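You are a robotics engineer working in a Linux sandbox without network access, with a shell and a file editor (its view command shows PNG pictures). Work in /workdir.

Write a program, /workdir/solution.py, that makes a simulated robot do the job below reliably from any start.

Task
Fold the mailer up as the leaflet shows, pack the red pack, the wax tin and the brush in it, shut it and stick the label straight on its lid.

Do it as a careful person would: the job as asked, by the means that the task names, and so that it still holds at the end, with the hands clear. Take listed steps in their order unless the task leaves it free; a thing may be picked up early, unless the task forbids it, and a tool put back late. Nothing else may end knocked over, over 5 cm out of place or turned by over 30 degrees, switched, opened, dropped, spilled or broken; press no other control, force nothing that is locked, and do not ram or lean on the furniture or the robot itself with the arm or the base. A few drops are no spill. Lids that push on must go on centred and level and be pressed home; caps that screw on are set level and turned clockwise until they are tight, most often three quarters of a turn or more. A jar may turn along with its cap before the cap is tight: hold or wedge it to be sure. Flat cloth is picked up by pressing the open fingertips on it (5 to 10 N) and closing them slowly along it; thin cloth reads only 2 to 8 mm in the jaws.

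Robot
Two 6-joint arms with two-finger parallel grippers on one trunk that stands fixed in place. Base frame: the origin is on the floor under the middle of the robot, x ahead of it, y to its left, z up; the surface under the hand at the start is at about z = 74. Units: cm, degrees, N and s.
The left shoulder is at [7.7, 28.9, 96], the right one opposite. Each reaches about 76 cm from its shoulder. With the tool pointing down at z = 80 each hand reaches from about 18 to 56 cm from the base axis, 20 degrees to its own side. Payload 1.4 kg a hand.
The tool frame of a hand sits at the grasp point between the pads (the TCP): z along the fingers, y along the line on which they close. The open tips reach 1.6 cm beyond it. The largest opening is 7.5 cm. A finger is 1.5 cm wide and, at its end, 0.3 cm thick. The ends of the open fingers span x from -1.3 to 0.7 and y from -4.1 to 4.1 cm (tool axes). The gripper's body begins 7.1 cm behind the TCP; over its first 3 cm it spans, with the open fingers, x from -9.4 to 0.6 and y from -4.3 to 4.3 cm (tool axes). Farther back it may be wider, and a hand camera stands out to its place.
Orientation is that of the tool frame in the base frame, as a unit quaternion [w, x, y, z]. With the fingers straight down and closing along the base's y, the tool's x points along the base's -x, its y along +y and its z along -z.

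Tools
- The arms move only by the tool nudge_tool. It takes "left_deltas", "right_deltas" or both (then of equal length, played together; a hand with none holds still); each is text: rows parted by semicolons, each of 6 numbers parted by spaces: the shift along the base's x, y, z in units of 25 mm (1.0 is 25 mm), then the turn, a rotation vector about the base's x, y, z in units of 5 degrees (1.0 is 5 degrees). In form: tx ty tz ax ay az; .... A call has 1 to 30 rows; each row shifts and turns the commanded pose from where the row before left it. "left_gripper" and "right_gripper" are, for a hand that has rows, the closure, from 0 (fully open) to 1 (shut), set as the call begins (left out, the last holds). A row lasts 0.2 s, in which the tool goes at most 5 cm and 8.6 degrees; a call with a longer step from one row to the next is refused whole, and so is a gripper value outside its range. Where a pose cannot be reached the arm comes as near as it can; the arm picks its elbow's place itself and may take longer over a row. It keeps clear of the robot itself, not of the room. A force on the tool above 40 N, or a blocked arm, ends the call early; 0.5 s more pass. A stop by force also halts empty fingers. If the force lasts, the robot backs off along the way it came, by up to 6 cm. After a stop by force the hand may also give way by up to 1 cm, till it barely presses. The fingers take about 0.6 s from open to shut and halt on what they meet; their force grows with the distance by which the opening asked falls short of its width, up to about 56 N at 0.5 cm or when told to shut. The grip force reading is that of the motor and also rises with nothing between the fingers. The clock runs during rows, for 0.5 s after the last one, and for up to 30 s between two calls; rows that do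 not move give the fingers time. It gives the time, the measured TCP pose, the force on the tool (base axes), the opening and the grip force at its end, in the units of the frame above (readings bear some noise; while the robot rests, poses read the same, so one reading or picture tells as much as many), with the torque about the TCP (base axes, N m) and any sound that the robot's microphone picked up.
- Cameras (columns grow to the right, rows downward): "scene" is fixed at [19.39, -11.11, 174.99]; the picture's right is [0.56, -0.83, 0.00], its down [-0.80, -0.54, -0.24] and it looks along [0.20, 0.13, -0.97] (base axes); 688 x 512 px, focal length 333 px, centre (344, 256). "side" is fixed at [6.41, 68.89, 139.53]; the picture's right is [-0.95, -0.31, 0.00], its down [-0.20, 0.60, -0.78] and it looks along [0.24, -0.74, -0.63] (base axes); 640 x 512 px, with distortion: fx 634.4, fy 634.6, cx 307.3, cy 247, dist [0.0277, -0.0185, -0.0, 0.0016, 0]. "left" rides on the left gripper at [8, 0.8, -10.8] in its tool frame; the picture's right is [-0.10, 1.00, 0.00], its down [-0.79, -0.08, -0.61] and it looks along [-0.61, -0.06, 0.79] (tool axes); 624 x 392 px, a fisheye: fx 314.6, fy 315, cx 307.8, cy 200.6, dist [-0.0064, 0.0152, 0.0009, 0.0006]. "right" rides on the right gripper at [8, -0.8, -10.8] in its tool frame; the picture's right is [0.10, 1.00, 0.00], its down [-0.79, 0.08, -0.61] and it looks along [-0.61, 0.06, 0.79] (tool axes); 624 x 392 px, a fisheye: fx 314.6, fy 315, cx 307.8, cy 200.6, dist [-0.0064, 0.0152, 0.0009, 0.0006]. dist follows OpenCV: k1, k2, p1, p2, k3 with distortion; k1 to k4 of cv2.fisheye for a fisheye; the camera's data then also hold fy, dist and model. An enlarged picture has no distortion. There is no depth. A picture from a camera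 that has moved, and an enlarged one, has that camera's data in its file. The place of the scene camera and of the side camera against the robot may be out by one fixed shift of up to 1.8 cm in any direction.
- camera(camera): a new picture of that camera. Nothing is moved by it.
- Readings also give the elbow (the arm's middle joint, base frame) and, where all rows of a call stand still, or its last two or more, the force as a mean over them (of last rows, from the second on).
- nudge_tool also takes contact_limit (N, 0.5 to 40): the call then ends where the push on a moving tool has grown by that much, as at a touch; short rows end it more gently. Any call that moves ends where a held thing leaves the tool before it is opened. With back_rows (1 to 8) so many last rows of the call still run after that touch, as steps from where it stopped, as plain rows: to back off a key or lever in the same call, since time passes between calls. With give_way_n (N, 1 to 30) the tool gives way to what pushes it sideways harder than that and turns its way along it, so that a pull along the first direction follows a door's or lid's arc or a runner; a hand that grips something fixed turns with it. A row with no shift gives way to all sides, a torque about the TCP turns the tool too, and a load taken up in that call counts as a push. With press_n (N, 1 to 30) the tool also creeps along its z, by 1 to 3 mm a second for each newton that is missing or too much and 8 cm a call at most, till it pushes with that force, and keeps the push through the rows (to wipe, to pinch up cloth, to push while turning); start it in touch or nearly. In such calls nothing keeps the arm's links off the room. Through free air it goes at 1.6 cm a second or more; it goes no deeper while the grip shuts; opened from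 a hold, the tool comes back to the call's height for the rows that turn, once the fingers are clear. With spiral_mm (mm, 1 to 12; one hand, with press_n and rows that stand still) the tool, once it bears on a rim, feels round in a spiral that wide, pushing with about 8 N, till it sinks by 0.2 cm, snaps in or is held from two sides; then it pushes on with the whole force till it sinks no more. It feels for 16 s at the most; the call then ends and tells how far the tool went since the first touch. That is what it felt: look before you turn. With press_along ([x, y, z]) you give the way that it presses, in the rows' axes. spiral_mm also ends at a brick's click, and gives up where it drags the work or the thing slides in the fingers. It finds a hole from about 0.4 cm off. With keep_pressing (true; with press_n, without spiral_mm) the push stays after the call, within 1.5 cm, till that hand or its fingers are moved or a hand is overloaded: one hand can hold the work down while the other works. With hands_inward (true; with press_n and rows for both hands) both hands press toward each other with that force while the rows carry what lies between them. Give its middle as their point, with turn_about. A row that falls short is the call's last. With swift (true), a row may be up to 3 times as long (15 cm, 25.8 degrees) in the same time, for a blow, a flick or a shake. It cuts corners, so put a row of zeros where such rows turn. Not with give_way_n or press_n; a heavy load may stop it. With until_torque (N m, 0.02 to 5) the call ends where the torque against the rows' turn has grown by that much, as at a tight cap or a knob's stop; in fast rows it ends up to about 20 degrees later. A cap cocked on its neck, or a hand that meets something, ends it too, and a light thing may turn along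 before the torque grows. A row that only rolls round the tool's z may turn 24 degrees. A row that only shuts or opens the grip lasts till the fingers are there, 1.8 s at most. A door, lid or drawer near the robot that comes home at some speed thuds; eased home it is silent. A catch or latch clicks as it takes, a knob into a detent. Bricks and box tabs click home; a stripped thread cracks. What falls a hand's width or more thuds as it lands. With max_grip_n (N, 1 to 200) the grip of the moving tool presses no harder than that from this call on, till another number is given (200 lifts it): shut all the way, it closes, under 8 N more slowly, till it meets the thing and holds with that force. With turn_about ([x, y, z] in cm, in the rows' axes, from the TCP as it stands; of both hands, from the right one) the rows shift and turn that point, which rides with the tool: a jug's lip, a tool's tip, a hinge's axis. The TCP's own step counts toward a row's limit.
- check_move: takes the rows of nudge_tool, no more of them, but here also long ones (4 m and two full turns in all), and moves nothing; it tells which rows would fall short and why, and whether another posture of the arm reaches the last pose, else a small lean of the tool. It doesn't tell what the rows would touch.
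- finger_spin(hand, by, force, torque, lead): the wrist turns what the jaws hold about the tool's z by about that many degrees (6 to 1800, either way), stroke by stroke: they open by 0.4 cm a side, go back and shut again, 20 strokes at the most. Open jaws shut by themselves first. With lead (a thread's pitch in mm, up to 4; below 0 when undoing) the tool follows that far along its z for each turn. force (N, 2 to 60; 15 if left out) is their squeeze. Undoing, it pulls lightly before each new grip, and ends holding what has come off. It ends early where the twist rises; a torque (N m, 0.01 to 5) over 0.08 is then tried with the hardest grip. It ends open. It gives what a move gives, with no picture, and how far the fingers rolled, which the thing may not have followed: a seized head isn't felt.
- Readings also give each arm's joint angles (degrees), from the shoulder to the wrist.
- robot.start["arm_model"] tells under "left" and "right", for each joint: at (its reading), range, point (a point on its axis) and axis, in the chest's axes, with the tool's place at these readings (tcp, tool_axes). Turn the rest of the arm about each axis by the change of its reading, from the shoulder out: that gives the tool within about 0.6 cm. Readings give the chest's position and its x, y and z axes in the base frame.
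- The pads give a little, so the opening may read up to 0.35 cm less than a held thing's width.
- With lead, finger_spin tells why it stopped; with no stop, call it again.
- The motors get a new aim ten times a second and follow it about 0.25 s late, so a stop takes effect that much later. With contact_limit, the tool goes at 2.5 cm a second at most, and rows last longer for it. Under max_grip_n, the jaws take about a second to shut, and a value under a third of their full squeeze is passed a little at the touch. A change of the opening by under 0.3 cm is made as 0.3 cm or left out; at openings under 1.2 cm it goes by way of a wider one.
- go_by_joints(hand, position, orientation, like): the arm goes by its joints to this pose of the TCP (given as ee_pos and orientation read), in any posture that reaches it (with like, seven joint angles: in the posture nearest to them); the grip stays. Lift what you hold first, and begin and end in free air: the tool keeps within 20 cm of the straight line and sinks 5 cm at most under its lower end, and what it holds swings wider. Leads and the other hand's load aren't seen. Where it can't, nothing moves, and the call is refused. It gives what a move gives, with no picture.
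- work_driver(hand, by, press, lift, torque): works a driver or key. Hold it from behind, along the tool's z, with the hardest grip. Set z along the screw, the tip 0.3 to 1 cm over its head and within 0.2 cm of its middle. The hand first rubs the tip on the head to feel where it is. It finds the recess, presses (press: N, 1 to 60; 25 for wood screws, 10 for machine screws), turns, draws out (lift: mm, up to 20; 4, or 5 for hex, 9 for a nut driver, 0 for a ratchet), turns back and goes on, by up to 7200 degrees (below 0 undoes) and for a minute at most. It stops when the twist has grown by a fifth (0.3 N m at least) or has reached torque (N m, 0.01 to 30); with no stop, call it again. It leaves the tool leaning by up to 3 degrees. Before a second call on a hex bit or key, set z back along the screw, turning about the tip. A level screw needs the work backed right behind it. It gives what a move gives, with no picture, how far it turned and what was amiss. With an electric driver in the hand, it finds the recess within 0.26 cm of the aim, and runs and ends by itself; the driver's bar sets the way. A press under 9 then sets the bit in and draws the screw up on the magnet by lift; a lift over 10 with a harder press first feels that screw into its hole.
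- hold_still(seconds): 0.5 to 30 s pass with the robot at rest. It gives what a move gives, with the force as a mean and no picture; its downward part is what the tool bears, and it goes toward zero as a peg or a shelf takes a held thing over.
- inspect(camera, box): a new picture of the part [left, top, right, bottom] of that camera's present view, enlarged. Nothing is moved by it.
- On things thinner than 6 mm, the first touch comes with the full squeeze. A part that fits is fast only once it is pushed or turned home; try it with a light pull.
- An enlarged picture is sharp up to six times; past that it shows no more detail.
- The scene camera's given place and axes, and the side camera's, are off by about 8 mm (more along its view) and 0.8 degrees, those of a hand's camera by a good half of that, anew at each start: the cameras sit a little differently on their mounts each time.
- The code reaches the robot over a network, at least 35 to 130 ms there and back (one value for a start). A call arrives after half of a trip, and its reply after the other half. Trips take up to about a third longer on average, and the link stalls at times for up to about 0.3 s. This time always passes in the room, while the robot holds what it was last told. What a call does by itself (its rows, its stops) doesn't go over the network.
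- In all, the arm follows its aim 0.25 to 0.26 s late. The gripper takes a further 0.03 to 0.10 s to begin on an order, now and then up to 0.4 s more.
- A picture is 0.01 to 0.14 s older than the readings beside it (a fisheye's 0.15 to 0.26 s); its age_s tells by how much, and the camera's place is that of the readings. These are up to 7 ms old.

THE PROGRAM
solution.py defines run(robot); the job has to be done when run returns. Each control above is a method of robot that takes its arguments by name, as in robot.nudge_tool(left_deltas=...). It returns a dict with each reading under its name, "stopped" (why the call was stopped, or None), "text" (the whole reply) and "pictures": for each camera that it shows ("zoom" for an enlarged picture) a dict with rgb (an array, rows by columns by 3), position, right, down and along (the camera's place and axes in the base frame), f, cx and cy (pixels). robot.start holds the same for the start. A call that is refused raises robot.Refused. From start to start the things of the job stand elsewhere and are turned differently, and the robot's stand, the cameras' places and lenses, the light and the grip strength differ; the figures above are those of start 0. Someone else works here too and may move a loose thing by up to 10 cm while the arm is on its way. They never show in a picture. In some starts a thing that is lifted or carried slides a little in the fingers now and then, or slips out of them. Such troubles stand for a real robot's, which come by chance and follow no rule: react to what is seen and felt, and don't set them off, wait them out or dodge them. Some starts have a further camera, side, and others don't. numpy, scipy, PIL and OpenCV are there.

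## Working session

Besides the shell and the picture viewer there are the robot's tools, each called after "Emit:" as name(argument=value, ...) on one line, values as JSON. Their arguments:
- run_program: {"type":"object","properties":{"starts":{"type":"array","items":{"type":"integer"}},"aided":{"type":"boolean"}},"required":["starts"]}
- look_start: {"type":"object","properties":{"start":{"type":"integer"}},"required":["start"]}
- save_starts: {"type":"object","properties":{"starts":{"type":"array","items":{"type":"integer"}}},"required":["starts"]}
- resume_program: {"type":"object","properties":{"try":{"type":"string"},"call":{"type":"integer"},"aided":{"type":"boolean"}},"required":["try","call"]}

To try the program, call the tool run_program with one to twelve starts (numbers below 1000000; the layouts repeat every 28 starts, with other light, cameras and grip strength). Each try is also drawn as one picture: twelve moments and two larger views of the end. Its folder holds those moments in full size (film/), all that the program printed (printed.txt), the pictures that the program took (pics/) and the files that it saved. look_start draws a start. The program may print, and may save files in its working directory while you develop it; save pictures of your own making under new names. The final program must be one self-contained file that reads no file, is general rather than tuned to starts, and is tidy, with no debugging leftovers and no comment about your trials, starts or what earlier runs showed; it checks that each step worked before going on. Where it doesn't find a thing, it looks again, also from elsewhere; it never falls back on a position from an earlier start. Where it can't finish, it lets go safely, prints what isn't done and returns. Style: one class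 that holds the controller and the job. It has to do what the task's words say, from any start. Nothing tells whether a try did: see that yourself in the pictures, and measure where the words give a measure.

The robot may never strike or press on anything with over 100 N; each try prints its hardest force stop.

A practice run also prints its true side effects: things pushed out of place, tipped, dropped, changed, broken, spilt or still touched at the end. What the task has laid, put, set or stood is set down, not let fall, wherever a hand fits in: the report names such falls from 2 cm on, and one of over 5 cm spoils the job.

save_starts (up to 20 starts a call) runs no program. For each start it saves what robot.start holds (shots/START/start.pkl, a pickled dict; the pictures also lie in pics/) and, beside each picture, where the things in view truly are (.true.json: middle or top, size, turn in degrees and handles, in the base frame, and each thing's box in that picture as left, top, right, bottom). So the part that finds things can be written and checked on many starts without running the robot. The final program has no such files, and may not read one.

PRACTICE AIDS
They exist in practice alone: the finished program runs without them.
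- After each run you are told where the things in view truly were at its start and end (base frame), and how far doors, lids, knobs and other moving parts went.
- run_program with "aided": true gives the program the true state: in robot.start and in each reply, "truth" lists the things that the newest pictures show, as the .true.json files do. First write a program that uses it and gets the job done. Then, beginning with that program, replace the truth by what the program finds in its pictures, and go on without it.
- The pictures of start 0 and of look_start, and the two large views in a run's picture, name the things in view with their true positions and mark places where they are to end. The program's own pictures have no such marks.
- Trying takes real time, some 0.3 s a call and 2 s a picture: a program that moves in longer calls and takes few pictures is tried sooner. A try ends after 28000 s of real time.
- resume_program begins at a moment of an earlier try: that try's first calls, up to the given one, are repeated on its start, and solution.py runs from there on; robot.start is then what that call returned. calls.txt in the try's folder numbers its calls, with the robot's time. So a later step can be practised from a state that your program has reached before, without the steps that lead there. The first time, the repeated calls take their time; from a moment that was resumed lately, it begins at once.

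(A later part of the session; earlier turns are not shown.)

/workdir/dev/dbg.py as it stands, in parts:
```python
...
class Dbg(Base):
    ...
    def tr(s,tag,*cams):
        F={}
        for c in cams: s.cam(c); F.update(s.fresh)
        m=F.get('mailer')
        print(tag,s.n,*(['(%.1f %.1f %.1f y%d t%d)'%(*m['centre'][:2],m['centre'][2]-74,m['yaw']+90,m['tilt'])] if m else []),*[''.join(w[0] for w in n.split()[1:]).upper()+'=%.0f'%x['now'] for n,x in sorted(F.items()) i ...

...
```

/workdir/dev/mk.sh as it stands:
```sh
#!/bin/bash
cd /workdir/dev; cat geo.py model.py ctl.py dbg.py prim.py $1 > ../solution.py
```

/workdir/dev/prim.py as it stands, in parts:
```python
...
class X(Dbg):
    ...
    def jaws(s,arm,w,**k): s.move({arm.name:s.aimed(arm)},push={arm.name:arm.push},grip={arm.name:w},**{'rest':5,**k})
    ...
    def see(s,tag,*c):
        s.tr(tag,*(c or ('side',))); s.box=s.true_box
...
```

```bash
cd /workdir/dev; cat geo.py model.py ctl.py dbg.py
```

```text
import re
import numpy as np
import cv2
from functools import lru_cache
from types import SimpleNamespace
from scipy import ndimage
from scipy.spatial import ConvexHull
from scipy.spatial.transform import Rotation

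HANDS = ("left", "right")
TABLE = 74.0
JOINTS = [0, 1, 3, 4, 5, 6]
# Degrees by which a joint trails its command, its play, and its servo gain in N m per degree.
FRICTION = np.array([0.28, 1.18, 0.77, 0.72, 0.68, 0.57])
DROOP = np.array([0.0, -0.18, 0.0, -0.04, -0.08, 0.0])
PLAY = np.array([0.22, 0.06, 0.02, 0.05, 0.05, 0.06])
GAIN = np.radians([80.0, 80.0, 80.0, 10.0, 10.0, 10.0])
# Error terms of an arm: joint zeros, camera mount (shift, turn), stand (shift, turn), sag of joints 2 to 5.
ERROR_MEAN = np.r_[0, 0.4, 0.2, np.zeros(9), 0.3, 0, 0.1, 0, -0.75, 0, 0.06, 0.03, 0.55, 1.15]
ERROR_SPREAD = np.r_[0.5, 0.8, 0.8, 2.5, 2.0, 3.0, [0.35] * 3, [0.3] * 3, 0.9, 0.3, 0.25, 0.15, 0.25, 0.05, 0.03, 0.04, 0.1, 0.2]


def vec(*values):
    return np.array(values, float)


def unit(v):
    v = np.asarray(v, float)
    return v / np.maximum(np.linalg.norm(v, axis=-1, keepdims=True), 1e-12)


def turn(degrees):
    """Rotation matrix of a rotation vector in degrees."""
    return cv2.Rodrigues(np.radians(np.asarray(degrees, float)))[0]


def turn_of(matrix):
    return np.degrees(Rotation.from_matrix(matrix[:3, :3]).as_rotvec())


def pose(position=(0, 0, 0), rotation=None):
    result = np.eye(4)
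    result[:3, 3] = position
    if rotation is not None:
        result[:3, :3] = rotation
    return result


def about(point, degrees):
    """The motion that turns about an axis through a point."""
    rotation = turn(degrees)
    return pose(np.asarray(point, float) - rotation @ point, rotation)


def inverse(frame):
    return pose(-frame[:3, :3].T @ frame[:3, 3], frame[:3, :3].T)


def carry(frame, points):
    return np.asarray(points, float) @ frame[:3, :3].T + frame[:3, 3]


def difference(a, b):
    """Shift and turn that lead from pose b to pose a."""
    return np.r_[a[:3, 3] - b[:3, 3], turn_of(a[:3, :3] @ b[:3, :3].T)]


def shifted(frame, step):
    return pose(frame[:3, 3] + step[:3], turn(step[3:]) @ frame[:3, :3])


def chain(arm, angles):
    """Tool pose, joint places and joint axes at the given joint angles."""
    frame = np.eye(4)
    places, axes = [], []
    for point, axis, angle in zip(arm.points, arm.axes, angles - arm.zero):
        places.append(carry(frame, point))
        axes.append(frame[:3, :3] @ axis)
        frame = frame @ about(point, axis * angle)
    return frame @ arm.tool, np.array(places), np.array(axes)


def weight_torques(arm, angles):
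    tool, places, axes = chain(arm, angles)
    centres = np.array([places[1:3].mean(0), places[2:4].mean(0), places[3], places[4], carry(tool, [-4.4, 0, -12])])
    weights = vec(1.4, 1.0, 0.45, 0.4, 0.8) * 0.0981 * (vec(1, 2, 2, 3, 5) >= np.arange(6)[:, None])
    levers = weights @ centres - weights.sum(1)[:, None] * places
    return levers[:, 0] * axes[:, 1] - levers[:, 1] * axes[:, 0]


def true_pose(arm, angles, way, errors=None, load=None):
    """Where the tool really is at these motor readings, reached in the directions `way`."""
    errors = arm.errors if errors is None else errors
    load = weight_torques(arm, angles) if load is None else load
    sag = np.r_[0, errors[18:22], 0] * (load - vec(0, 11, 5.7, 0.6, 0, 0))
    stand = pose(errors[12:15]) @ about(vec(35, 0, 80), errors[15:18])
    return stand @ chain(arm, angles + errors[:6] + sag - PLAY * way)[0]


def solve(arm, goal, angles):
    """Motor angles near the given ones that bring the real tool to the goal, and what is left of the way."""
    angles = np.array(angles, float)
    scale = vec(1, 1, 1, 0.25, 0.25, 0.25)
    for _ in range(40):
        miss = difference(goal, true_pose(arm, angles, 0.0)) * scale
        if np.linalg.norm(miss) < 0.02:
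            break
        tool, places, axes = chain(arm, angles + arm.errors[:6])
        slope = np.c_[np.radians(np.cross(axes, tool[:3, 3] - places)), axes].T * scale[:, None]
        step = np.linalg.solve(slope.T @ slope + 1e-4 * np.eye(6), slope.T @ miss)
        angles = np.clip(angles + step * min(1.0, 20 / np.abs(step).max()), arm.limits[:, 0], arm.limits[:, 1])
    return angles, np.linalg.norm(miss)


def make_arm(start, name):
    model = start["arm_model"][name]
    chest = vec(0, 0, round(start["chest position"][2]))
    zero = np.array(model["at"])[JOINTS]
    return SimpleNamespace(
        name=name, side=1 if name == "left" else -1, zero=zero,
        limits=np.array(model["range"])[JOINTS] + vec(2.5, -2.5),
        points=np.array(model["point"])[JOINTS] + chest, axes=unit(np.array(model["axis"])[JOINTS]),
        tool=pose(model["tcp"] + chest, Rotation.from_matrix(np.array(model["tool_axes"]).T).as_matrix()),
        errors=ERROR_MEAN.copy(), angles=zero.copy(), aim=zero.copy(), way=np.zeros(6), bias=np.zeros(6))


def read_pose(reply, name):
    w, x, y, z = reply[name + "_orientation"]
    return pose(reply[name + "_ee_pos"], Rotation.from_quat([x, y, z, w]).as_matrix())


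def camera_pose(picture):
    axes = np.array([picture["right"], picture["down"], picture["along"]]).T
    return pose(picture["position"], Rotation.from_matrix(axes).as_matrix())


def project(picture, camera, points):
    """Pixels of points for a camera at the given pose."""
    x, y, z = np.moveaxis(carry(inverse(camera), points), -1, 0)
    k = picture.get("dist")
    if picture.get("model") == "fisheye":
        radius = np.hypot(x, y) + 1e-9
        angle = np.arctan2(radius, z)
        bent = angle * np.polyval([k[3], k[2], k[1], k[0], 1], angle ** 2) / radius
        x, y = x * bent, y * bent
    else:
        x, y = x / np.maximum(z, 1e-3), y / np.maximum(z, 1e-3)
        if k is not None:
            r2 = np.minimum(x * x + y * y, 1.5)
            gain = np.polyval([k[4], k[1], k[0], 1], r2)
            x, y = (x * gain + 2 * k[2] * x * y + k[3] * (r2 + 2 * x * x),
                    y * gain + 2 * k[3] * x * y + k[2] * (r2 + 2 * y * y))
    return np.stack([picture["f"] * x + picture["cx"], picture.get("fy", picture["f"]) * y + picture["cy"]], -1)


UP = vec(0, 0, 1)
CARD = 0.3


def mailer_panels():
    """The blank in its own frame (x toward the lid, y to the left): parent, hinge and outline of each panel."""
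    panels = {}

    def add(name, parent, out, distance, outline):
        out = vec(*out, 0)
        panels[name] = SimpleNamespace(parent=parent, out=out, axis=np.cross(out, UP), point=out * distance + UP * CARD / 2,
                                       outline=np.array(outline, float))

    def whole(half):
        return half + [(x, -y) for x, y in half[::-1]]

    add("base", None, (1, 0), 0, whole([(-5.65, 9.82), (5.65, 9.82)]))
    add("front wall", "base", (-1, 0), 5.65, whole([(-10.9, 0.3), (-11.3, 0.9), (-11.9, 1.15), (-11.9, 9.5), (-5.65, 9.5)]))
    add("back wall", "base", (1, 0), 5.65, whole([(5.65, 9.5), (11.95, 9.5)]))
    add("lid", "back wall", (1, 0), 11.95, whole([(11.95, 8.7), (22.6, 8.7)]))
    add("tuck flap", "lid", (1, 0), 22.6, whole([(22.6, 8.15), (26, 8.15), (27.1, 7.85), (27.95, 7.05), (28.3, 5.9)]))
    for hand, side in zip(HANDS, (1, -1)):
        ear = np.array([(5.95, 9.5), (5.95, 14.2), (6.3, 14.65), (10.2, 14.65), (11.5, 12.3), (11.75, 9.5)])
        for name, parent, distance, outline in (
                ("front ear", "front wall", 9.5, ear * (-1, 1)), ("back ear", "back wall", 9.5, ear),
                ("outer wall", "base", 9.82, [(-5.75, 9.82), (-5.75, 16.13), (5.75, 16.13), (5.75, 9.82)]),
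                ("wall top", hand + " outer wall", 16.13, [(-5.35, 16.13), (-5.32, 16.8), (5.32, 16.8), (5.35, 16.13)]),
                ("inner wall", hand + " wall top", 16.8, [(-5.32, 16.8), (-5.05, 22.8), (5.05, 22.8), (5.32, 16.8)]),
                ("lid wing", "lid", 8.7, [(12.2, 8.7), (12.5, 10.3), (13.4, 11.7), (14.7, 12.9), (16.6, 14), (20.2, 14), (21.9, 8.7)])):
            add(hand + " " + name, parent, (0, side), distance, np.multiply(outline, (1, side)))
    return panels


PANELS = mailer_panels()


def panel_frame(name, folds):
    """The motion that takes a panel from the flat blank to where the folds put it."""
    panel = PANELS[name]
    if panel.parent is None:
        return np.eye(4)
    return panel_frame(panel.parent, folds) @ about(panel.point, panel.axis * folds.get(name, 0.0))


def block(xs, ys, zs):
    return np.array(np.meshgrid(xs, ys, zs), float).reshape(3, -1).T


def panel_points(name, step=0.7):
    """Points all over a panel of the flat blank."""
    outline = PANELS[name].outline
    rim = [np.linspace(a, b, int(np.linalg.norm(b - a) / step) + 2) for a, b in zip(outline, np.roll(outline, 1, 0))]
    grid = block(*(np.arange(low, high, 1.5 * step) for low, high in zip(outline.min(0), outline.max(0))), 0)[:, :2]
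    inner = [p for p in grid if cv2.pointPolygonTest(outline.astype(np.float32), tuple(p), False) > 0]
    return np.insert(np.vstack(rim + inner), 2, CARD / 2, 1)


@lru_cache(None)
def hand_parts(side, width):
    """Convex pieces of a hand in its tool frame; the first two are the fingertips."""
    cuts = ((1.55, -1.0, 0.3), (0, -1.8, 0.6), (-3, -5.2, 1.6), (-5.5, -9.5, 2.4))
    parts = [np.vstack([block((heel, 0.5), (k * width / 2, k * (width / 2 + thick)), z) for z, heel, thick in pair])
             for pair in zip(cuts, cuts[1:]) for k in (1, -1)]
    parts += [block((-9.4, 0.6), (-4.3, 4.3), (-10.5, -5.5)), block((-7, -2), (-5.25 - width / 2, 0), (-7.5, -5)),
              block((-7.2, -1.6), (-2.8, 2.8), (-21, -10.5)), block((-2, 9), (-1.5, 1.5), (-13.5, -11.5)),
              block((7.5, 10.5), (0.8 * side - 1.5, 0.8 * side + 1.5), (-13.5, -10.5))]
    return [ConvexHull(part) for part in parts]


def clearance(side, tool, width, points, first=0):
    """About how far the hand is from the nearest of the points; below zero where one lies inside it."""
    local = carry(inverse(tool), points)
    return min((local @ part.equations[:, :3].T + part.equations[:, 3]).max(1).min() for part in hand_parts(side, round(width, 1))[first:])


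def hand_corners(side, tool, width, first=0):
    return carry(tool, np.vstack([part.points for part in hand_parts(side, round(width, 1))[first:]]))


class Trouble(Exception):
    """A step did not work out."""


class Base:
    def __init__(self, robot):
        self.robot = robot
        self.reply = robot.start
        self.arms = {name: make_arm(robot.start, name) for name in HANDS}
        self.left, self.right = self.arms.values()
        for arm in self.arms.values():
            arm.command = read_pose(robot.start, arm.name)
            arm.trim = np.zeros(6)
            arm.push = np.zeros(3)

    def take(self, reply):
        self.reply = reply
        for arm in self.arms.values():
            angles = np.array(reply[arm.name + "_joint angles"])[JOINTS]
            tool, places, axes = chain(arm, angles)
            slope = np.c_[np.radians(np.cross(axes, tool[:3, 3] - places)), axes].T
            miss = difference(read_pose(reply, arm.name), tool)
            arm.angles = angles + np.clip(np.linalg.lstsq(slope, miss, rcond=1e-3)[0], -0.06, 0.06)
            arm.width = reply[arm.name + "_gripper_width"]
        return reply

    def where(self, arm):
        return true_pose(arm, arm.angles, arm.way)

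    def aimed(self, arm):
        return true_pose(arm, arm.aim, 0.0)

    def order(self, arm, aim, push):
        """The pose to command so that the arm comes to rest at `aim` and pushes with `push`."""
        tool, places, axes = chain(arm, aim)
        lead = DROOP + arm.trim + arm.way * (FRICTION + PLAY)
        angles = aim + lead + np.cross(axes, tool[:3, 3] - places) @ push / 100 / GAIN
        return chain(arm, np.clip(angles, arm.limits[:, 0] - 0.5, arm.limits[:, 1] + 0.5))[0]

    def send(self, orders, rest=2, **options):
        """Play lists of commanded poses, one list for each hand named."""
        arms = [self.arms[name] for name in orders]
        ahead = list(zip(*(poses + poses[-1:] * rest for poses in orders.values())))
        while ahead:
            rows, done, last = [], [], [arm.command for arm in arms]
            for index, poses in enumerate(ahead):
                steps = np.array([difference(*pair) for pair in zip(poses, last)])
                parts = int(max(1, np.ceil(np.linalg.norm(steps.reshape(-1, 2, 3), axis=2) / vec(4.9, 8.4)).max()))
                if len(rows) + parts > 30:
                    break
                rows, done, last = rows + [steps / parts / np.repeat([2.5, 5], 3)] * parts, done + [index] * parts, poses
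            text = {arm.name + "_deltas": ";".join(" ".join("%.5f" % x for x in row[i]) for row in rows) for i, arm in enumerate(arms)}
            reply = self.take(self.robot.nudge_tool(**text, **options))
            short = [key + " " + str(reply[key]) for key in reply if "out of reach" in key]
            for arm, commanded in zip(arms, last):
                arm.command = read_pose(reply, arm.name) if reply["stopped"] or short else commanded
            if "left the tool" in (reply["stopped"] or ""):
                row = re.search(r"row (\d+)", reply["stopped"])
                ahead = ahead[done[int(row[1]) - 1 if row else -1]:]
            elif reply["stopped"] or short:
                for arm in arms:
                    arm.aim, arm.push, arm.trim = arm.angles.copy(), np.zeros(3), np.zeros(6)
                raise Trouble(reply["stopped"] or short[0])
            else:
                ahead = ahead[done[-1] + 1:]

    def move(self, paths, speed=8.0, push=None, grip=None, within=None, **options):
        """Lead the real tools through lists of poses, all hands in step."""
        paths = {name: [self.aimed(self.arms[name])] + (list(p) if isinstance(p, list) else [p]) for name, p in paths.items()}
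        tracks = {name: [] for name in paths}
        stages = max(map(len, paths.values())) - 1
        ramp = max(np.linalg.norm((push or {}).get(name, 0) - self.arms[name].push) for name in paths) / 2.0
        for k in range(stages):
            legs = {name: (p[min(k, len(p) - 1)], p[min(k + 1, len(p) - 1)]) for name, p in paths.items()}
            gaps = {name: difference(b, a) for name, (a, b) in legs.items()}
            count = int(max(1, ramp / stages, *(np.ceil(max(np.linalg.norm(g[:3]) / (0.2 * speed), np.linalg.norm(g[3:]) / min(7.5, 1.2 * speed)))
                                 for g in gaps.values())))
            for name in paths:
                tracks[name] += [shifted(legs[name][0], gaps[name] * (i + 1) / count) for i in range(count)]
        aims = {}
        for name, track in tracks.items():
            aims[name] = [self.arms[name].aim]
            for goal in track:
                aim, miss = solve(self.arms[name], goal, aims[name][-1])
                if miss > 0.5:
                    raise Trouble("the %s arm cannot reach %s %s" % (name, goal[:3, 3].round(), aim.round()))
                aims[name].append(aim)
        orders = {}
        for name in paths:
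            arm = self.arms[name]
            pushes = np.linspace(arm.push, (push or {}).get(name, np.zeros(3)), len(aims[name]))
            orders[name] = []
            for aim, arm.push in zip(aims[name][1:], pushes[1:]):
                way = np.clip(arm.way + (aim - arm.aim) / 0.1, -1, 1)
                arm.trim *= np.exp(-np.abs(aim - arm.aim) / 8 - np.abs(way - arm.way))
                arm.aim, arm.way = aim, way
                orders[name].append(self.order(arm, aim, arm.push))
        options.update({name + "_gripper": float(np.clip(1 - width / 7.5, 0, 1)) for name, width in (grip or {}).items()})
        self.send(orders, **options)
        if within:
            self.settle(list(paths), within)

    def settle(self, names, within):
        """In free air, correct the commands till the tools rest where they should."""
        for _ in range(3):
            orders = {}
            for name in names:
                arm = self.arms[name]
                if np.linalg.norm(difference(self.aimed(arm), self.where(arm))[:3]) > within:
                    miss = arm.aim + PLAY * arm.way - arm.angles
                    off = np.abs(miss) > vec(0.15, 0.2, 0.2, 0.35, 0.4, 0.8)
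                    same = miss * arm.way > 0
                    arm.trim = np.where(off, np.where(same, arm.trim + 0.8 * miss, -0.1 * np.sign(miss)), arm.trim)
                    arm.way = np.where(off, np.sign(miss), arm.way)
                    orders[name] = [self.order(arm, arm.aim, arm.push)]
            if not orders:
                break
            self.send(orders)

import pickle, glob
np.set_printoptions(precision=2,suppress=True,linewidth=200)
DOWN=np.diag([-1.,1,-1])
def Rx(a): return turn([a,0,0])
def Ry(a): return turn([0,a,0])
def Rz(a): return turn([0,0,a])
class Dbg(Base):
    told={}
    def __init__(s,robot,resume=None):
        Base.__init__(s,robot); s.n=0; s.cams=dict(robot.start.get('pictures',{})); s.things={}
        class W:
            def __getattr__(w,k):
                f=getattr(robot,k)
                if k in('start','Refused'): return f
                def g(**a):
                    s.n+=1; r=f(**a)
                    for kk in r:
                        if 'sound' in kk or 'heard' in kk: print('SOUND',s.n,r[kk])
                    return r
                return g
        s.robot=W()
        if resume:
            f=open(glob.glob('/workdir/runs/%s*/states.pkl'%resume[0])[0],'rb')
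            while f.peek(1):
                d=pickle.load(f)
                if d['n']<=resume[1]: last=d
            s.__dict__.update(last); s.n=resume[1]; s.left,s.right=s.arms.values(); s.take(robot.start)
            for a in s.arms.values(): a.__dict__.setdefault('trim',np.zeros(6))
        else:
            C=pickle.load(open('/workdir/dev/calib.pkl','rb'))
            for h,a in s.arms.items(): a.errors=C.get((tuple(robot.start['left_ee_pos']),h),a.errors)
            s.note(robot.start); s.take(robot.start)
    def save(s,name):
        print('SAVE',name,'call',s.n)
    def send(s,*a,**k):
        try: Base.send(s,*a,**k)
        finally:
            with open('states.pkl','ab') as f: pickle.dump({k:v for k,v in s.__dict__.items() if k not in('robot','cams','reply')},f)
    def note(s,r):
        s.fresh={t['name']:t for t in r.get('truth') or []}; s.things.update(s.fresh)
        m=s.things.get('mailer')
        if m: s.true_box=pose([*m['centre'][:2],TABLE],Rz(m['yaw']+90))
    def T(s,p,R,tip=(0,0,1.6)): return s.box@pose(np.array(p,float)-R@np.array(tip,float),R)
    def show(s,tag,hs=HANDS,tip=(0,0,1.6)):
        for h in hs:
            a=s.arms[h]; d=difference(s.where(a),s.aimed(a))
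            print(tag,h[0],carry(inverse(s.box)@s.where(a),tip),'e',d[:3],'F',s.reply[h+'_force'],a.width)
    def cam(s,c):
        r=s.robot.camera(camera=c); s.cams[c]=r['pictures'][c]; s.note(r); return s.cams[c]
    def zoom(s,c,P,rad):
        P=carry(s.box,P); p=s.cams[c]; q=project(p,camera_pose(p),P); k=rad*p['f']/np.linalg.norm(P-p['position']); h,w=p['rgb'].shape[:2]
        b=[max(0,q[0]-k),max(0,q[1]-k*h/w),min(w,q[0]+k),min(h,q[1]+k*h/w)]
        r=s.robot.inspect(camera=c,box=[int(x) for x in b]); s.note(r); return r['pictures']['zoom']
    def tr(s,tag,*cams):
        F={}
        for c in cams: s.cam(c); F.update(s.fresh)
        m=F.get('mailer')
        print(tag,s.n,*(['(%.1f %.1f %.1f y%d t%d)'%(*m['centre'][:2],m['centre'][2]-74,m['yaw']+90,m['tilt'])] if m else []),*[''.join(w[0] for w in n.split()[1:]).upper()+'=%.0f'%x['now'] for n,x in sorted(F.items()) if abs(x.get('now',0)-s.told.get(n,0))>1.4 and not s.told.update({n:x['now']})])

def run(robot):
    try: go(robot)
    except Exception as e:
        import traceback; print('TROUBLE',repr(e)[:200],[(f.name,f.lineno) for f in traceback.extract_tb(e.__traceback__)[1:4]],traceback.extract_tb(e.__traceback__)[1].line[:90])
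```

```bash
cd /workdir/dev; cat prim.py; cat e1.py
```

```text
TIP=(-.25,0,1.55)
def O(arm,yaw=0,pitch=0,roll=0): return Rz(-arm.side*yaw)@Rx(-arm.side*roll)@Ry(-pitch)@DOWN
def cs(a): return np.cos(np.radians(a)),np.sin(np.radians(a))
UP=vec(0,0,1)
class X(Dbg):
    def P(s,p,R,tip=TIP): return s.T(p,R,tip)
    def jaws(s,arm,w,**k): s.move({arm.name:s.aimed(arm)},push={arm.name:arm.push},grip={arm.name:w},**{'rest':5,**k})
    def up(s,arm,dz=6):
        if arm.push.any(): s.go(arm,pose((0,0,.7))@s.aimed(arm),speed=3)
        s.go(arm,pose((0,0,dz))@s.aimed(arm))
    def park(s,arm):
        s.up(arm,max(1,88-s.aimed(arm)[2,3])); s.go(arm,s.P((-4,arm.side*20,20),O(arm,60,35)),grip=0,max_grip_n=200)
    def see(s,tag,*c):
        s.tr(tag,*(c or ('side',))); s.box=s.true_box
    def hold(s,arm,p,R,h=9,F=16):
        s.go(arm,[s.P((*p,h),R),s.P((*p,1.5),R)],grip=0,max_grip_n=200); s.go(arm,s.P((*p,.5),R),push=(0,0,-F),speed=3)
    def ang(s,name,*cams):
        for c in cams or ('side','left','right','scene'):
            s.cam(c); t=s.fresh.get('mailer '+name)
            if t: return t['now']
    def pinch(s,arm,H,out,L,R,by=40,F=18,N=8):
        H,out=np.array(H,float),np.array(out,float); ax=np.cross(out,UP); w=min(7.5,L+1.6); k=-np.sign(R[:,1]@out)
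        low=.5 if R[2,0]<-.03 else -.25
        ti,to=vec(low,k*w/2,1.6),vec(low,-k*w/2,1.6); mid=H+out*(L/2+.1)
        P=lambda z,t,tip:s.P(mid-out*k*tip[1]+UP*z,turn(-ax*t)@R,tip)
        Z=lambda tip:carry(inverse(s.box)@s.where(arm),tip)
        s.go(arm,[P(4,7,to),P(.6,7,to)],grip=w,max_grip_n=200,within=.25)
        s.go(arm,P(-.2,7,to),push=-UP*6,speed=3); zo=Z(to)[2]
        s.go(arm,P(.1,-1,ti),push=-UP*6,speed=3); zi=Z(ti)[2]
        t=np.degrees((zi-zo)/L)+.3
        s.go(arm,P(zi-.1,t,ti),push=-UP*F,speed=3)
        s.jaws(arm,L-1.5,max_grip_n=N,rest=6); o='pinch zo %.2f zi %.2f w%.2f'%(zo,zi,arm.width)
        G=s.aimed(arm); Q=carry(G,(low,k*arm.width/2,1.6))
        s.go(arm,[about(Q,s.box[:3,:3]@ax*a)@G for a in np.linspace(0,by,int(by/7)+2)[1:]],push=(0,0,-F),speed=12,rest=0)
        ok=arm.width>L-1.3; s.tr(o+' w%.2f'%arm.width,arm.name)
        s.jaws(arm,7.5,max_grip_n=200); s.up(arm,2); s.go(arm,P(6,0,to)); return ok
    def go(s,arm,path,speed=12,push=None,grip=None,**k):
        w=arm.width if grip is None else grip; obs={'plate':block((16.5,13,9,5),np.arange(-42,42,1.5),(79.2,81,83,85,86.2))}
        for n in ('red pack','wax tin','brush'):
            if n in s.things: obs[n]=block((-2,0,2),(-2,0,2),.9)+s.things[n]['centre']
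        for T in path if isinstance(path,list) else [path]:
            c={n:clearance(arm.side,T,w,p) for n,p in obs.items()}; c['table']=hand_corners(arm.side,T,w,4)[:,2].min()-TABLE
            bad={n:round(v,1) for n,v in c.items() if v<.4}
            if bad: print('NEAR',s.n,arm.name,bad); break
        if max(solve(arm,T,arm.aim)[0][2] for T in (path if isinstance(path,list) else [path]))>142: print('TIGHT',s.n)
        s.move({arm.name:path},speed=speed,push=None if push is None else {arm.name:s.box[:3,:3]@np.array(push,float)},grip=None if grip is None else {arm.name:grip},**k)
    def lever(s,arm,H,out,L,R,a0,by=55,F=14,N=8,steps=5):
        H,out=np.array(H,float),np.array(out,float); ax=np.cross(out,UP); k=-np.sign(R[:,1]@out)
        low=.5 if R[2,0]<-.03 else -.25; x=max(L*cs(a0)[0]+.7-7.5,-L-.3)
        P=lambda z,t,w:s.P(H+out*x+UP*z,turn(ax*t)@R,(low,k*w/2,1.6))
        s.go(arm,[P(L*cs(a0)[1]+2,0,7.5),P(L*cs(a0)[1]+.8,0,7.5)],grip=7.5,max_grip_n=200,within=.25)
        s.go(arm,P(.8,0,7.5),speed=6,rest=0); s.go(arm,P(.1,0,7.5),push=-UP*F,speed=3)
        q=arm.aim
        for top in range(20,by+1,3):
            q,m=solve(arm,P(.1,top+4,3),q)
            if m>.1: break
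        s.jaws(arm,6.3,max_grip_n=N); o='lever %d w %.1f'%(top,arm.width)
        for t in np.linspace(0,top,steps+1)[1:]:
            s.go(arm,P(.1,t,arm.width-.7),grip=max(0,arm.width-1.5),push=-UP*F,rest=0); o+=' %.1f'%arm.width
        s.tr(o,arm.name); w=arm.width
        s.go(arm,P(.5,top,w)); s.go(arm,P(.8,top,5),grip=5,max_grip_n=200); s.go(arm,[P(3,top/2,7.5),P(L+2,0,7.5)],grip=7.5)
    def slide(s,arm,x,y,yaw,at=(2,0),h=9):
        R=O(arm,40,20); s.go(arm,[s.P((*at,h),R),s.P((*at,1.5),R)],grip=7.5,max_grip_n=200); s.go(arm,s.P((*at,.45),R),push=-UP*8,speed=3)
        s.box=pose((x,y,TABLE),Rz(yaw)); s.go(arm,s.P((*at,.45),R),push=-UP*8,speed=5); s.up(arm,h)
    def grip_fold(s,arm,H,out,R,r=4,by=60,hold=8):
        H,out=np.array(H,float),np.array(out,float); ax=np.cross(out,UP)
        P=lambda t,z=r,x=0:s.box@about(H,ax*t)@inverse(s.box)@s.P(H+UP*z+out*x,R)
        s.go(arm,[P(0,8.5,1),P(0,r,1)],grip=6,max_grip_n=200,within=.25); s.go(arm,P(0),grip=0,max_grip_n=25,rest=5)
        q=arm.aim
        for top in range(20,by+1,2):
            q,m=solve(arm,P(top+3),q)
            if m>.1: break
        path=[P(t) for t in np.linspace(0,top,6)]
        s.go(arm,path,speed=5,push=-UP*3); s.robot.hold_still(seconds=hold); s.tr('grip_fold %d w%.2f'%(top,arm.width),arm.name)
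        s.go(arm,path[::-1],speed=8); s.jaws(arm,4,max_grip_n=200); s.go(arm,P(0,8.5))
    def hold_front(s,arm,v=4.5,t=-12):
        P=lambda z:s.box@about(vec(-5.65,0,.15),(0,t,0))@inverse(s.box)@s.P((-5.65,arm.side*v,z),O(arm,90,35))
        s.go(arm,P(9),grip=4,max_grip_n=200,within=.25); s.go(arm,P(3.2)); s.jaws(arm,0,max_grip_n=30); s.go(arm,P(3.2),push=-UP*3)
    def let_go(s,arm,w=3.5,h=8):
        s.go(arm,s.where(arm)); s.jaws(arm,w,max_grip_n=200); s.up(arm,h)
    def air_ear(s,arm):
        sd=arm.side; R=O(arm,90,40); w=4.6; tip=(-1,np.sign(R[0,1])*w/2,1.55); P=lambda u,v,z=2.6:s.P((u,sd*v,z),R,tip)
        s.go(arm,[P(-8.5,11.8,10),P(-8.5,11.8)],grip=w,max_grip_n=200,within=.3)
        s.go(arm,[P(-5,11.8),P(-3.2,11.2),P(-2.7,9.5),P(-3,7.8),P(-3.3,6.9)],speed=5); s.tr('ear swept',arm.name)
        s.jaws(arm,0,max_grip_n=20); s.tr('ear pinched %.2f'%arm.width,arm.name)
        s.jaws(arm,w,max_grip_n=200); s.go(arm,[P(-2.9,9),P(-2.9,11.2),P(-2.9,11.2,10)],speed=8)
    def raise_back(s,arm,t0,t1,p1,e0=80,e1=75,then=None):
        ear=arm.name+' back ear'; F=lambda t,e:panel_frame(ear,{'back wall':t,ear:e})
        G=inverse(F(t1,90))@inverse(s.box)@s.P(carry(F(t1,90),(8.4,arm.side*11.9,.15)),O(arm,0,p1))
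        P=lambda t,e:s.box@F(t,e)@G
        s.go(arm,P(t0,e0)@pose((0,0,-5)),grip=4,within=.25,max_grip_n=200); s.go(arm,P(t0,e0),speed=6); s.jaws(arm,0); then and then()
        s.go(arm,[P(*a) for a in np.linspace((t0,e0),(t1,e1),7)[1:]],speed=4,push=-UP*3); s.tr('raised %.2f'%arm.width,'side','scene')
    def back_off(s,arm,w=3.5,d=5):
        s.go(arm,s.where(arm)); s.jaws(arm,w,max_grip_n=200); s.go(arm,s.aimed(arm)@pose((0,0,-d)))
    def roll_over(s,arm):
        sd=arm.side; cams=('side',arm.name)
        P=lambda v,z,roll,w=0,p=30:s.P((0,sd*v,z),O(arm,0,p,roll),(.3,sd*w/2,1.55))
        s.go(arm,[P(24.5,8,42,0,5),P(24.5,.6,42,0,5)],grip=0,within=.25)
        s.go(arm,[P(21.3,.7,42,0,5),P(20.3,3.5,42,0,5),P(18,7.3,42,0,12),P(14.5,9.9,38,0,25)],speed=5); s.tr('scooped',*cams)
        s.go(arm,[P(10,10.8,35),P(7,10,30),P(5.5,8,25)],speed=5); s.tr('pushed',*cams)
        s.go(arm,[P(8,11,30),P(13,13,35),P(19,14,35)]); s.tr('rest',*cams)
    def tuck_in(s,arm):
        sd=arm.side; cams=('side',arm.name); w=5
        P=lambda v,z,roll,w=0,p=32:s.P((0,sd*v,z),O(arm,0,p,roll),(.3,sd*w/2,1.55))
        s.go(arm,[P(20,11,35,w),P(19,6,35,w)],grip=w,within=.25)
        s.go(arm,[P(13.5,7.5,35,w),P(11.2,6.3,30,w),P(10.2,4.6,22,w)],speed=5); s.tr('over',*cams); s.see('',arm.name)
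        s.go(arm,P(10,4.4,0,w),speed=5); s.tr('down',*cams)
        for w,z in ((4,3.4),(3,2.7),(2,2.2),(0,2)):
            s.go(arm,P(10,z,0,max(w,1)),speed=5,grip=w,max_grip_n=25,rest=4); s.tr('w%.2f'%arm.width,*cams)
        s.jaws(arm,3,max_grip_n=200); s.tr('open',*cams)
    def flatten(s,arm,H,out,L,R):
        H,out=np.array(H,float),np.array(out,float); r=L-1.4; P=lambda x,z:s.P(H+out*x+UP*(z+.75*abs(R[2,0])),R)
        s.go(arm,[P(3.2,L+2),P(3.2,r)],grip=0,within=.3)
        path=[P(r*cs(a)[0],.4+r*cs(a)[1]) for a in np.linspace(90,178,6)]
        s.go(arm,path,speed=5); s.go(arm,path[-1],push=-UP*8,rest=6); s.tr('flat',arm.name); s.go(arm,path[::-1]+[P(3,r),P(3,L+2)])
    def sweep(s,arm,H,out,L,R0,R1,a0=15,a1=175,w=0):
        H,out=np.array(H,float),np.array(out,float); mix=lambda t:turn(turn_of(R1@R0.T)*np.clip(t,0,1))@R0
        tip=vec(-.25,np.sign(R0[:,1]@out)*w/2,1.55); r=L-1.5; P=lambda x,z,R:s.P(H+out*x+UP*(z+.75*abs(R[2,0])+.3*abs(R[2,1])),R,tip)
        pts=[(L+1.2,.4),(L-.7,.5)]+[(L*cs(a)[0]-.8,L*cs(a)[1]-.5) for a in (20,35,50,65,78)]
        s.go(arm,[P(pts[0][0],L+2,R0),P(*pts[0],R0)],grip=w,within=.2)
        path=[P(*p,R0) for p in pts[1:]]+[P(-.6,r,mix(.5))]
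        path+=[P(r*cs(a)[0],.5+r*cs(a)[1],R1) for a in np.linspace(110,a1,5)]
        s.go(arm,path,speed=5)
        s.show('swept',[arm.name],tip); s.tr('swept',arm.name); s.go(arm,path[:-6:-1]+[P(3,r,R1),P(3,L+2,R1)])
def need(b,name,lo):
    a=b.things['mailer '+name]['now']
    if a<lo: raise Trouble('%s %s'%(name,a))
def go(robot):
    b=X(robot,('044',245)); L,R=b.left,b.right; b.see('','right')
    b.roll_over(R); b.see('','right'); b.save('creased'); b.tuck_in(R)
```

```bash
cd /workdir; cat dev/v.py dev/f.py dev/st.py dev/off.py dev/p.sh; ls runs/045_start11 runs/045_start11/pics | head -60; cat runs/045_start11/printed.txt
```

```text
#!/usr/bin/env python3
# v.py [run] [pattern] [n] [scale] [from] [to] -> tmp/a.png
import sys,glob
from u import *
a=sys.argv[1:]+[None]*6
runs=sorted(glob.glob('/workdir/runs/*'),key=lambda r:int(r.split('/')[-1].split('_')[0]))
run=runs[-1] if a[0] in(None,'l') else [r for r in runs if int(r.split('/')[-1].split('_')[0])==int(a[0])][0]
fs=[f for f in sorted(glob.glob(run+'/pics/*.png')) if '/000_' not in f and any(k in f.split('/')[-1] for k in (a[1] or '_').split(','))]
fs=fs[int(a[4] or 0):int(a[5]) if a[5] else None]
print(run,[f.split('/')[-1][:-4] for f in fs])
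ims=[]
for f in fs:
    im=np.array(Image.open(f).convert('RGB')); cv2.putText(im,f.split('/')[-1][:-4],(5,25),0,.9,(255,255,0),2); ims.append(im)
mont(ims,'/workdir/tmp/a.png',int(a[2] or 3),float(a[3] or 1))
#!/usr/bin/env python3
# f.py [run_prefix] : the two end views of a run -> tmp/a.png
import sys,glob
from PIL import Image
runs=sorted(glob.glob('/workdir/runs/%s*'%(sys.argv[1] if sys.argv[1:] else '')))
im=Image.open(runs[-1]+'/film.png'); im.crop((0,im.height-400,im.width,im.height)).save('/workdir/tmp/a.png')
import sys
from off import *
def states(run):
    f=open(glob.glob('/workdir/runs/%s*/states.pkl'%run)[0],'rb'); o=[]
    while f.peek(1): o.append(pickle.load(f))
    return o
if __name__=='__main__':
  for d in states(sys.argv[1]):
    if d['n']>=int(sys.argv[3]) and d['n']<=int((sys.argv+[9999])[4]):
        a=d['arms'][sys.argv[2]]; T=true_pose(a,a.angles,a.way); B=inverse(d['box'])
        print(d['n'],'q',a.angles.round(1),'tcp',carry(B@T,TIP),'low',hand_corners(a.side,T,a.width)[:,2].min().round(2)-74,'cmd-read',difference(a.command,chain(a,a.angles)[0]),a.width)
import pickle
for f in ('geo','model','ctl','dbg','prim'): exec(open('/workdir/dev/%s.py'%f).read())
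st=pickle.load(open('/workdir/shots/11/start.pkl','rb'))
Lf,Rt=make_arm(st,'left'),make_arm(st,'right')
def TT(p,R,tip=TIP): return pose(np.array(p,float)-R@np.array(tip,float),R)
def ik(arm,T,q=None):
    q=arm.zero.copy() if q is None else q
    A=true_pose(arm,q,0.); g=difference(T,A)
    for t in (.33,.66,1): q,m=solve(arm,shifted(A,g*t),q)
    return q,m
#!/bin/bash
cat $(ls -d /workdir/runs/* | sort -t/ -k4 -n | tail -1)/printed.txt | cut -c1-${1:-220}
runs/045_start11:
calls.txt
film
film.png
pics
printed.txt
solution.py
states.pkl

runs/045_start11/pics:
297_right.json
297_right.png
298_right.json
298_right.png
303_side.json
303_side.png
304_right.json
304_right.png
307_side.json
307_side.png
308_right.json
308_right.png
310_side.json
310_side.png
311_right.json
311_right.png
312_right.json
312_right.png
316_side.json
316_side.png
317_right.json
317_right.png
318_right.json
318_right.png
320_side.json
320_side.png
321_right.json
321_right.png
323_side.json
323_side.png
324_right.json
324_right.png
326_side.json
326_side.png
327_right.json
327_right.png
329_side.json
329_side.png
330_right.json
330_right.png
332_side.json
332_side.png
333_right.json
333_right.png
335_side.json
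335_side.png
336_right.json
336_right.png
 246 (36.8 5.8 0.2 y-2 t0) BW=86 FW=78 LBE=80 LFE=94
scooped 252 (36.7 5.8 0.2 y-3 t1) RIW=35 ROW=45 RWT=9
pushed 255 (36.8 5.8 0.2 y-3 t1) RBE=101 RFE=94 RIW=47 ROW=91 RWT=32
TIGHT 255
rest 258 (36.8 5.8 0.2 y-3 t1) RIW=22 RWT=13
 259 (36.8 5.8 0.2 y-3 t1)
SAVE creased call 259
TIGHT 259
TIGHT 261
over 264 (36.8 5.8 0.2 y-3 t1) RBE=105 RIW=47 RWT=46
 265 (36.8 5.8 0.2 y-3 t1)
down 268 (36.8 5.8 0.2 y-3 t1) RFE=97 RIW=59 RWT=60
w3.93 271 (36.8 5.8 0.2 y-3 t1) RBE=102 RIW=73
w2.95 274 (36.8 5.9 0.2 y-3 t1) RBE=97 RFE=94 RIW=95 RWT=54
w2.11 277 (36.8 5.9 0.2 y-3 t1) LFE=96 RBE=93 RFE=92 RIW=110 RWT=50
w1.57 280 (36.8 5.9 0.2 y-3 t1) RBE=90 RFE=90 RIW=117
open 283 (36.8 5.9 0.2 y-3 t1) RIW=106 ROW=89 RWT=45
```

View /workdir/start0/pics/000_scene.png

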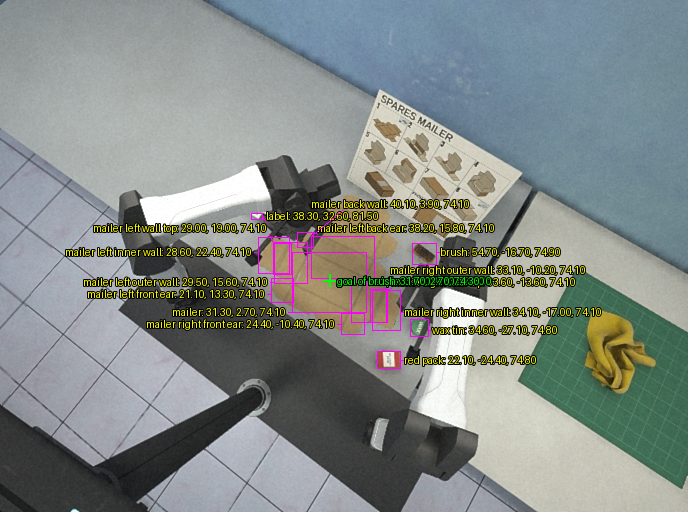

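```bash
cd /workdir/dev; python3 v.py 45 324,327,330,333,336,332 2 1; cat ../runs/045_start11/calls.txt | tail -30 | cut -c1-150
```

```text
/workdir/runs/045_start11 ['324_right', '327_right', '330_right', '332_side', '333_right', '336_right']
254 464.3 s camera
255 464.5 s camera
256 467.1 s nudge_tool
257 467.3 s camera
258 467.4 s camera
259 467.5 s camera
260 469.4 s nudge_tool
261 470.6 s nudge_tool
262 474.1 s nudge_tool
263 474.2 s camera
264 474.3 s camera
265 474.4 s camera
266 476.2 s nudge_tool
267 476.4 s camera
268 476.5 s camera
269 478.3 s nudge_tool
270 478.4 s camera
271 478.6 s camera
272 480.2 s nudge_tool
273 480.3 s camera
274 480.4 s camera
275 482.1 s nudge_tool
276 482.2 s camera
277 482.3 s camera
278 484.1 s nudge_tool
279 484.2 s camera
280 484.4 s camera
281 486.4 s nudge_tool
282 486.5 s camera
283 486.6 s camera
```

View /workdir/tmp/a.png

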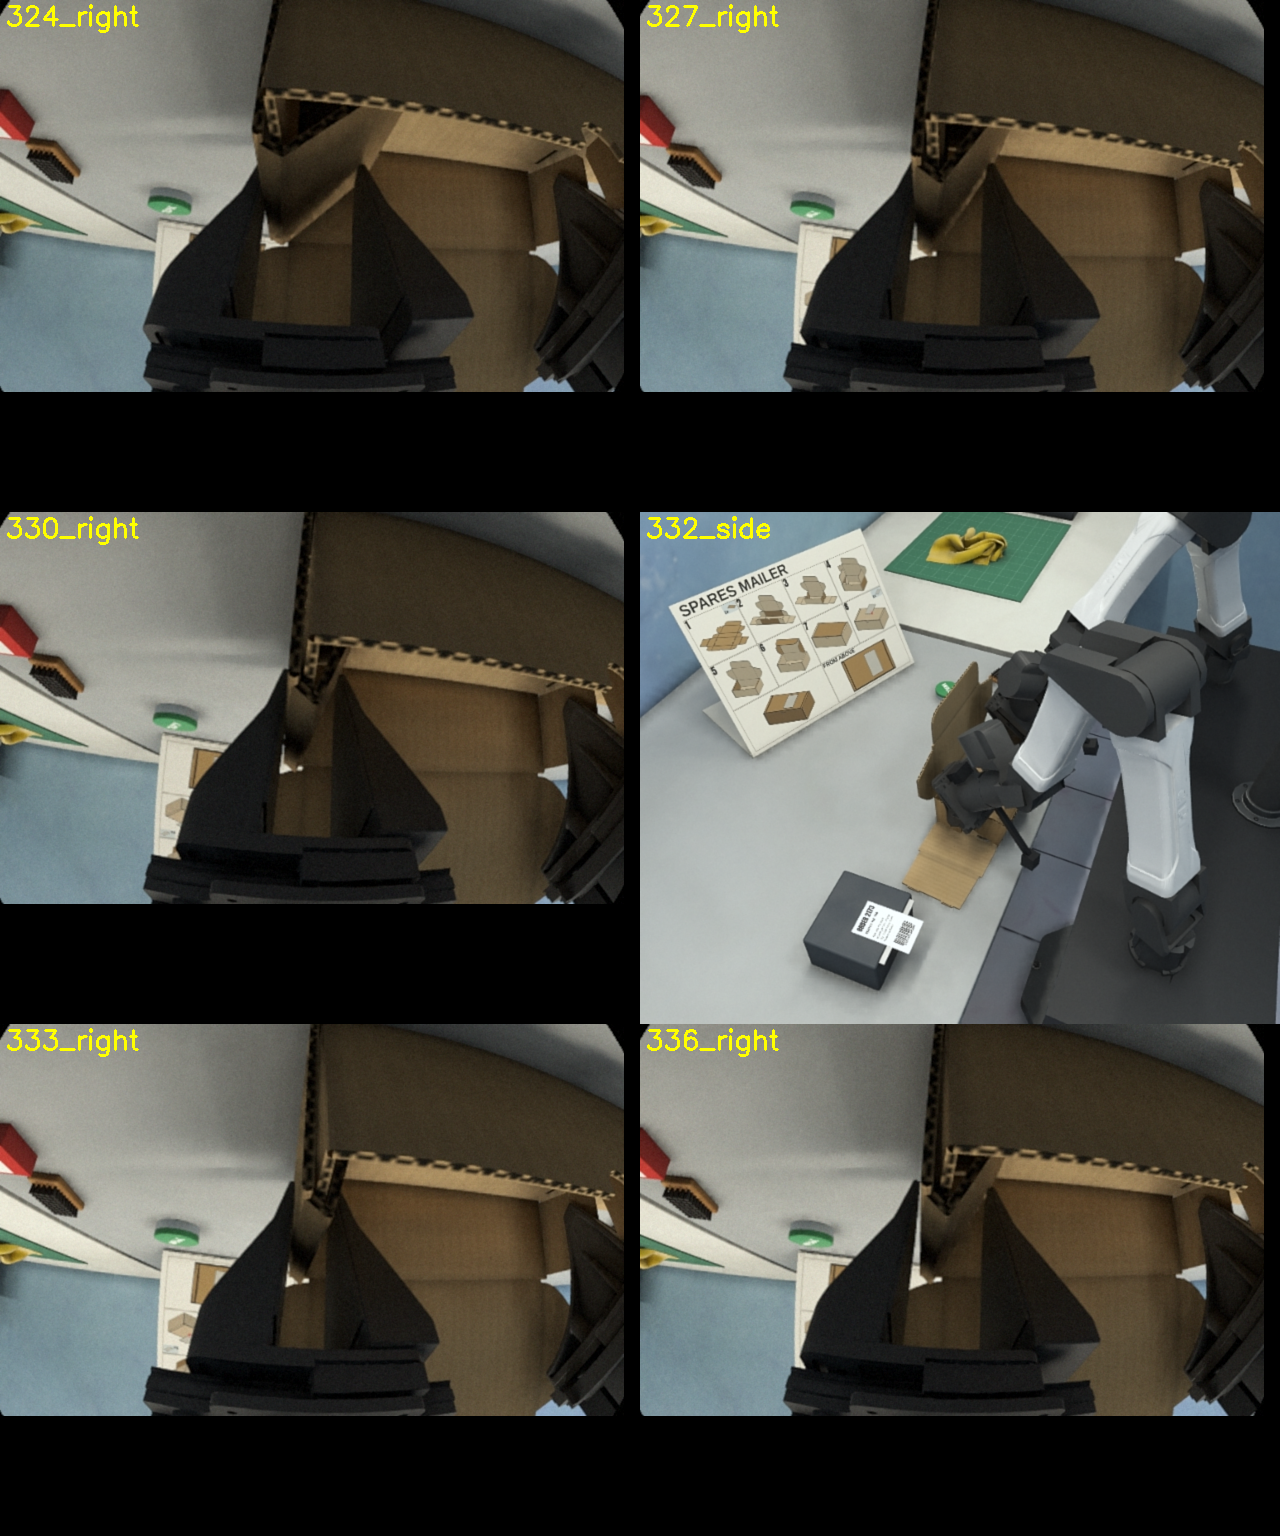

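```bash
cd /workdir/dev; cat > e1.py <<'E'
def go(robot):
    b=X(robot,('045',280)); L,R=b.left,b.right; b.see('','right'); cams=('side','right')
    b.jaws(R,0,max_grip_n=200); b.tr('full %.2f'%R.width,*cams); print(b.reply['text'][-600:])
    b.jaws(R,3); b.tr('open',*cams); print(b.reply.keys())
E
./mk.sh e1.py
```

```text
(no output)
```

Emit:
resume_program(try="045_start11", call=280, aided=true)

```text
start 11: the program ran to its end; ended at 489 s after 7 calls; force stops 0; side effects: so mailer left back ear is still touched; so mailer right inner is still touched; so mailer left front ear is still touched; picture: runs/046_start11/film.png
truly, at the start (base frame, cm): mailer middle [40.7, 4.3, 74.1], turned -89.0 degrees; red pack middle [36.5, -25.7, 74.8], turned -16.0 degrees; mailer inside top [41.1, 4.3, 74.3], turned -89.0 degrees; wax tin middle [55.3, -17.1, 74.8], turned 142.0 degrees; brush middle [45.2, -26.0, 74.9], turned 73.0 degrees; label middle [39.4, 39.2, 81.5], turned -87.0 degrees; mailer right inner wall middle [40.9, -15.6, 74.1], turned to 0.0 degrees (shut 90.0, open 0.0); mailer left front ear middle [31.9, 16.2, 74.1], turned to -0.0 degrees (shut 90.0, open 0.0); mailer front wall middle [31.9, 4.2, 74.1], turned to 0.0 degrees (shut 90.0, open 0.0); mailer right wall top middle [40.8, -12.2, 74.1], turned to 0.0 degrees (shut 90.0, open 0.0); mailer right outer wall middle [40.8, -8.7, 74.1], turned to -0.0 degrees (shut 90.0, open 0.0); mailer right front ear middle [32.1, -7.8, 74.1], turned to -0.0 degrees (shut 90.0, open 0.0); mailer left outer wall middle [40.5, 17.3, 74.1], turned to -0.0 degrees (shut 90.0, open 0.0); mailer left wall top middle [40.5, 20.8, 74.1], turned to 0.0 degrees (shut 90.0,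 open 0.0); mailer left inner wall middle [40.5, 24.2, 74.1], turned to 0.0 degrees (shut 90.0, open 0.0); mailer right back ear middle [49.5, -7.6, 74.1], turned to 0.0 degrees (shut 90.0, open 0.0)
truly, at the end (base frame, cm): mailer middle [36.8, 5.9, 74.2], turned -93.0 degrees; red pack middle [36.5, -25.7, 74.8], turned -16.0 degrees; mailer inside top [37.2, 5.8, 74.4], turned -93.0 degrees; wax tin middle [55.3, -17.1, 74.8], turned 142.0 degrees; brush middle [45.2, -26.0, 74.9], turned 73.0 degrees; label middle [39.4, 39.2, 81.5], turned -87.0 degrees; mailer right inner wall middle [36.3, -2.1, 78.4], turned to 109.2 degrees (shut 90.0, open 0.0); mailer left back ear middle [40.7, 15.5, 77.5], turned to 80.9 degrees (shut 90.0, open 0.0); mailer right outer wall middle [36.2, -4.0, 77.4], turned to 89.1 degrees (shut 90.0, open 0.0); mailer right wall top middle [36.2, -3.8, 80.8], turned to 41.3 degrees (shut 90.0, open 0.0); mailer right back ear middle [39.7, -3.8, 77.5], turned to 90.0 degrees (shut 90.0, open 0.0); mailer right front ear middle [32.5, -3.5, 77.6], turned to 89.3 degrees (shut 90.0, open 0.0); mailer left outer wall middle [37.5, 18.8, 74.2], turned to 0.2 degrees (shut 90.0, open 0.0); mailer left front ear middle [33.5, 15.3, 77.6], turned to 95.8 degrees (shut 90.0, open 0.0); mailer left wall top middle [37.7, 22.3, 74.3], turned to 0.1 degrees (shut 90.0, open 0.0); mailer right lid wing middle [42.7, -5.5, 86.1], turned to 0.2 degrees (shut 90.0, open 0.0)
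truly, parts that move: mailer right inner wall turns from 90 (shut) to 0 (open) degrees: 0 at the start, 0 to 123.8 on the way, 109.2 at the end; mailer left front ear turns from 90 (shut) to 0 (open) degrees: -0 at the start, -0 to 95.8 on the way, 95.8 at the end; mailer front wall turns from 90 (shut) to 0 (open) degrees: 0 at the start, 0 to 77.6 on the way, 77.6 at the end; mailer right wall top turns from 90 (shut) to 0 (open) degrees: 0 at the start, 0 to 59.7 on the way, 41.3 at the end; mailer right outer wall turns from 90 (shut) to 0 (open) degrees: -0 at the start, -0 to 91.2 on the way, 89.1 at the end; mailer right front ear turns from 90 (shut) to 0 (open) degrees: -0 at the start, -0 to 97.1 on the way, 89.3 at the end; mailer left outer wall turns from 90 (shut) to 0 (open) degrees: -0 at the start, -0 to 0.2 on the way, 0.2 at the end; mailer left wall top turns from 90 (shut) to 0 (open) degrees: 0 at the start, 0 to 0.1 on the way, 0.1 at the end
 281 (36.8 5.9 0.2 y-3 t1) LBE=81 LFE=96 RBE=90 RFE=90 RIW=117 ROW=90 RWT=50
full 0.83 284 (36.8 5.9 0.2 y-3 t1) RIW=124 RWT=55
joint angles: [25.8, 23.2, 0.0, 145.1, -30.6, 99.4, 11.8]
left_elbow: [17.22, 24.59, 120.32]
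right_ee_pos: [36.19, -3.2, 79.08]
right_orientation: [0.29, 0.026, 0.957, 0.011]
right_force: [-0.4, 2.3, 3.8]
right_mean force: [-0.41, 1.8, 3.3]
right_ft_torque: [-0.47, -0.14, -0.09]
right_gripper_width: 0.83
right_finger_force: 52.5
right_joint angles: [47.1, 28.4, 0.0, 118.2, 8.7, 113.7, 45.0]
right_elbow: [15.91, -19.3, 119.2]
right joints allow a turn about the tool's z of: [70.0, -170.0]
chest position: [-0.02, -0.0, 95.99]
chest axes: [[1.0, 0.0, 0.0002], [0.0, 1.0, 0.0], [-0.0002, 0.0, 1.0]]
open 287 (36.8 5.9 0.2 y-3 t1) RIW=109 RWT=41
dict_keys(['stopped', 'text', 'time_s', 'left_ee_pos', 'left_orientation', 'left_force', 'left_mean force', 'left_ft_torque', 'left_gripper_width', 'left_finger_force', 'left_joint angles', 'left_elbow', 'right_ee_pos', 'right_orientation', 'right_force', 'right_mean force', 'right_ft_torque', 'right_gripper_width', 'right_finger_force', 'right_joint angles', 'right_elbow', "right joints allow a turn about the tool's z of", 'chest position', 'chest axes', 'truth', 'pictures'])
```

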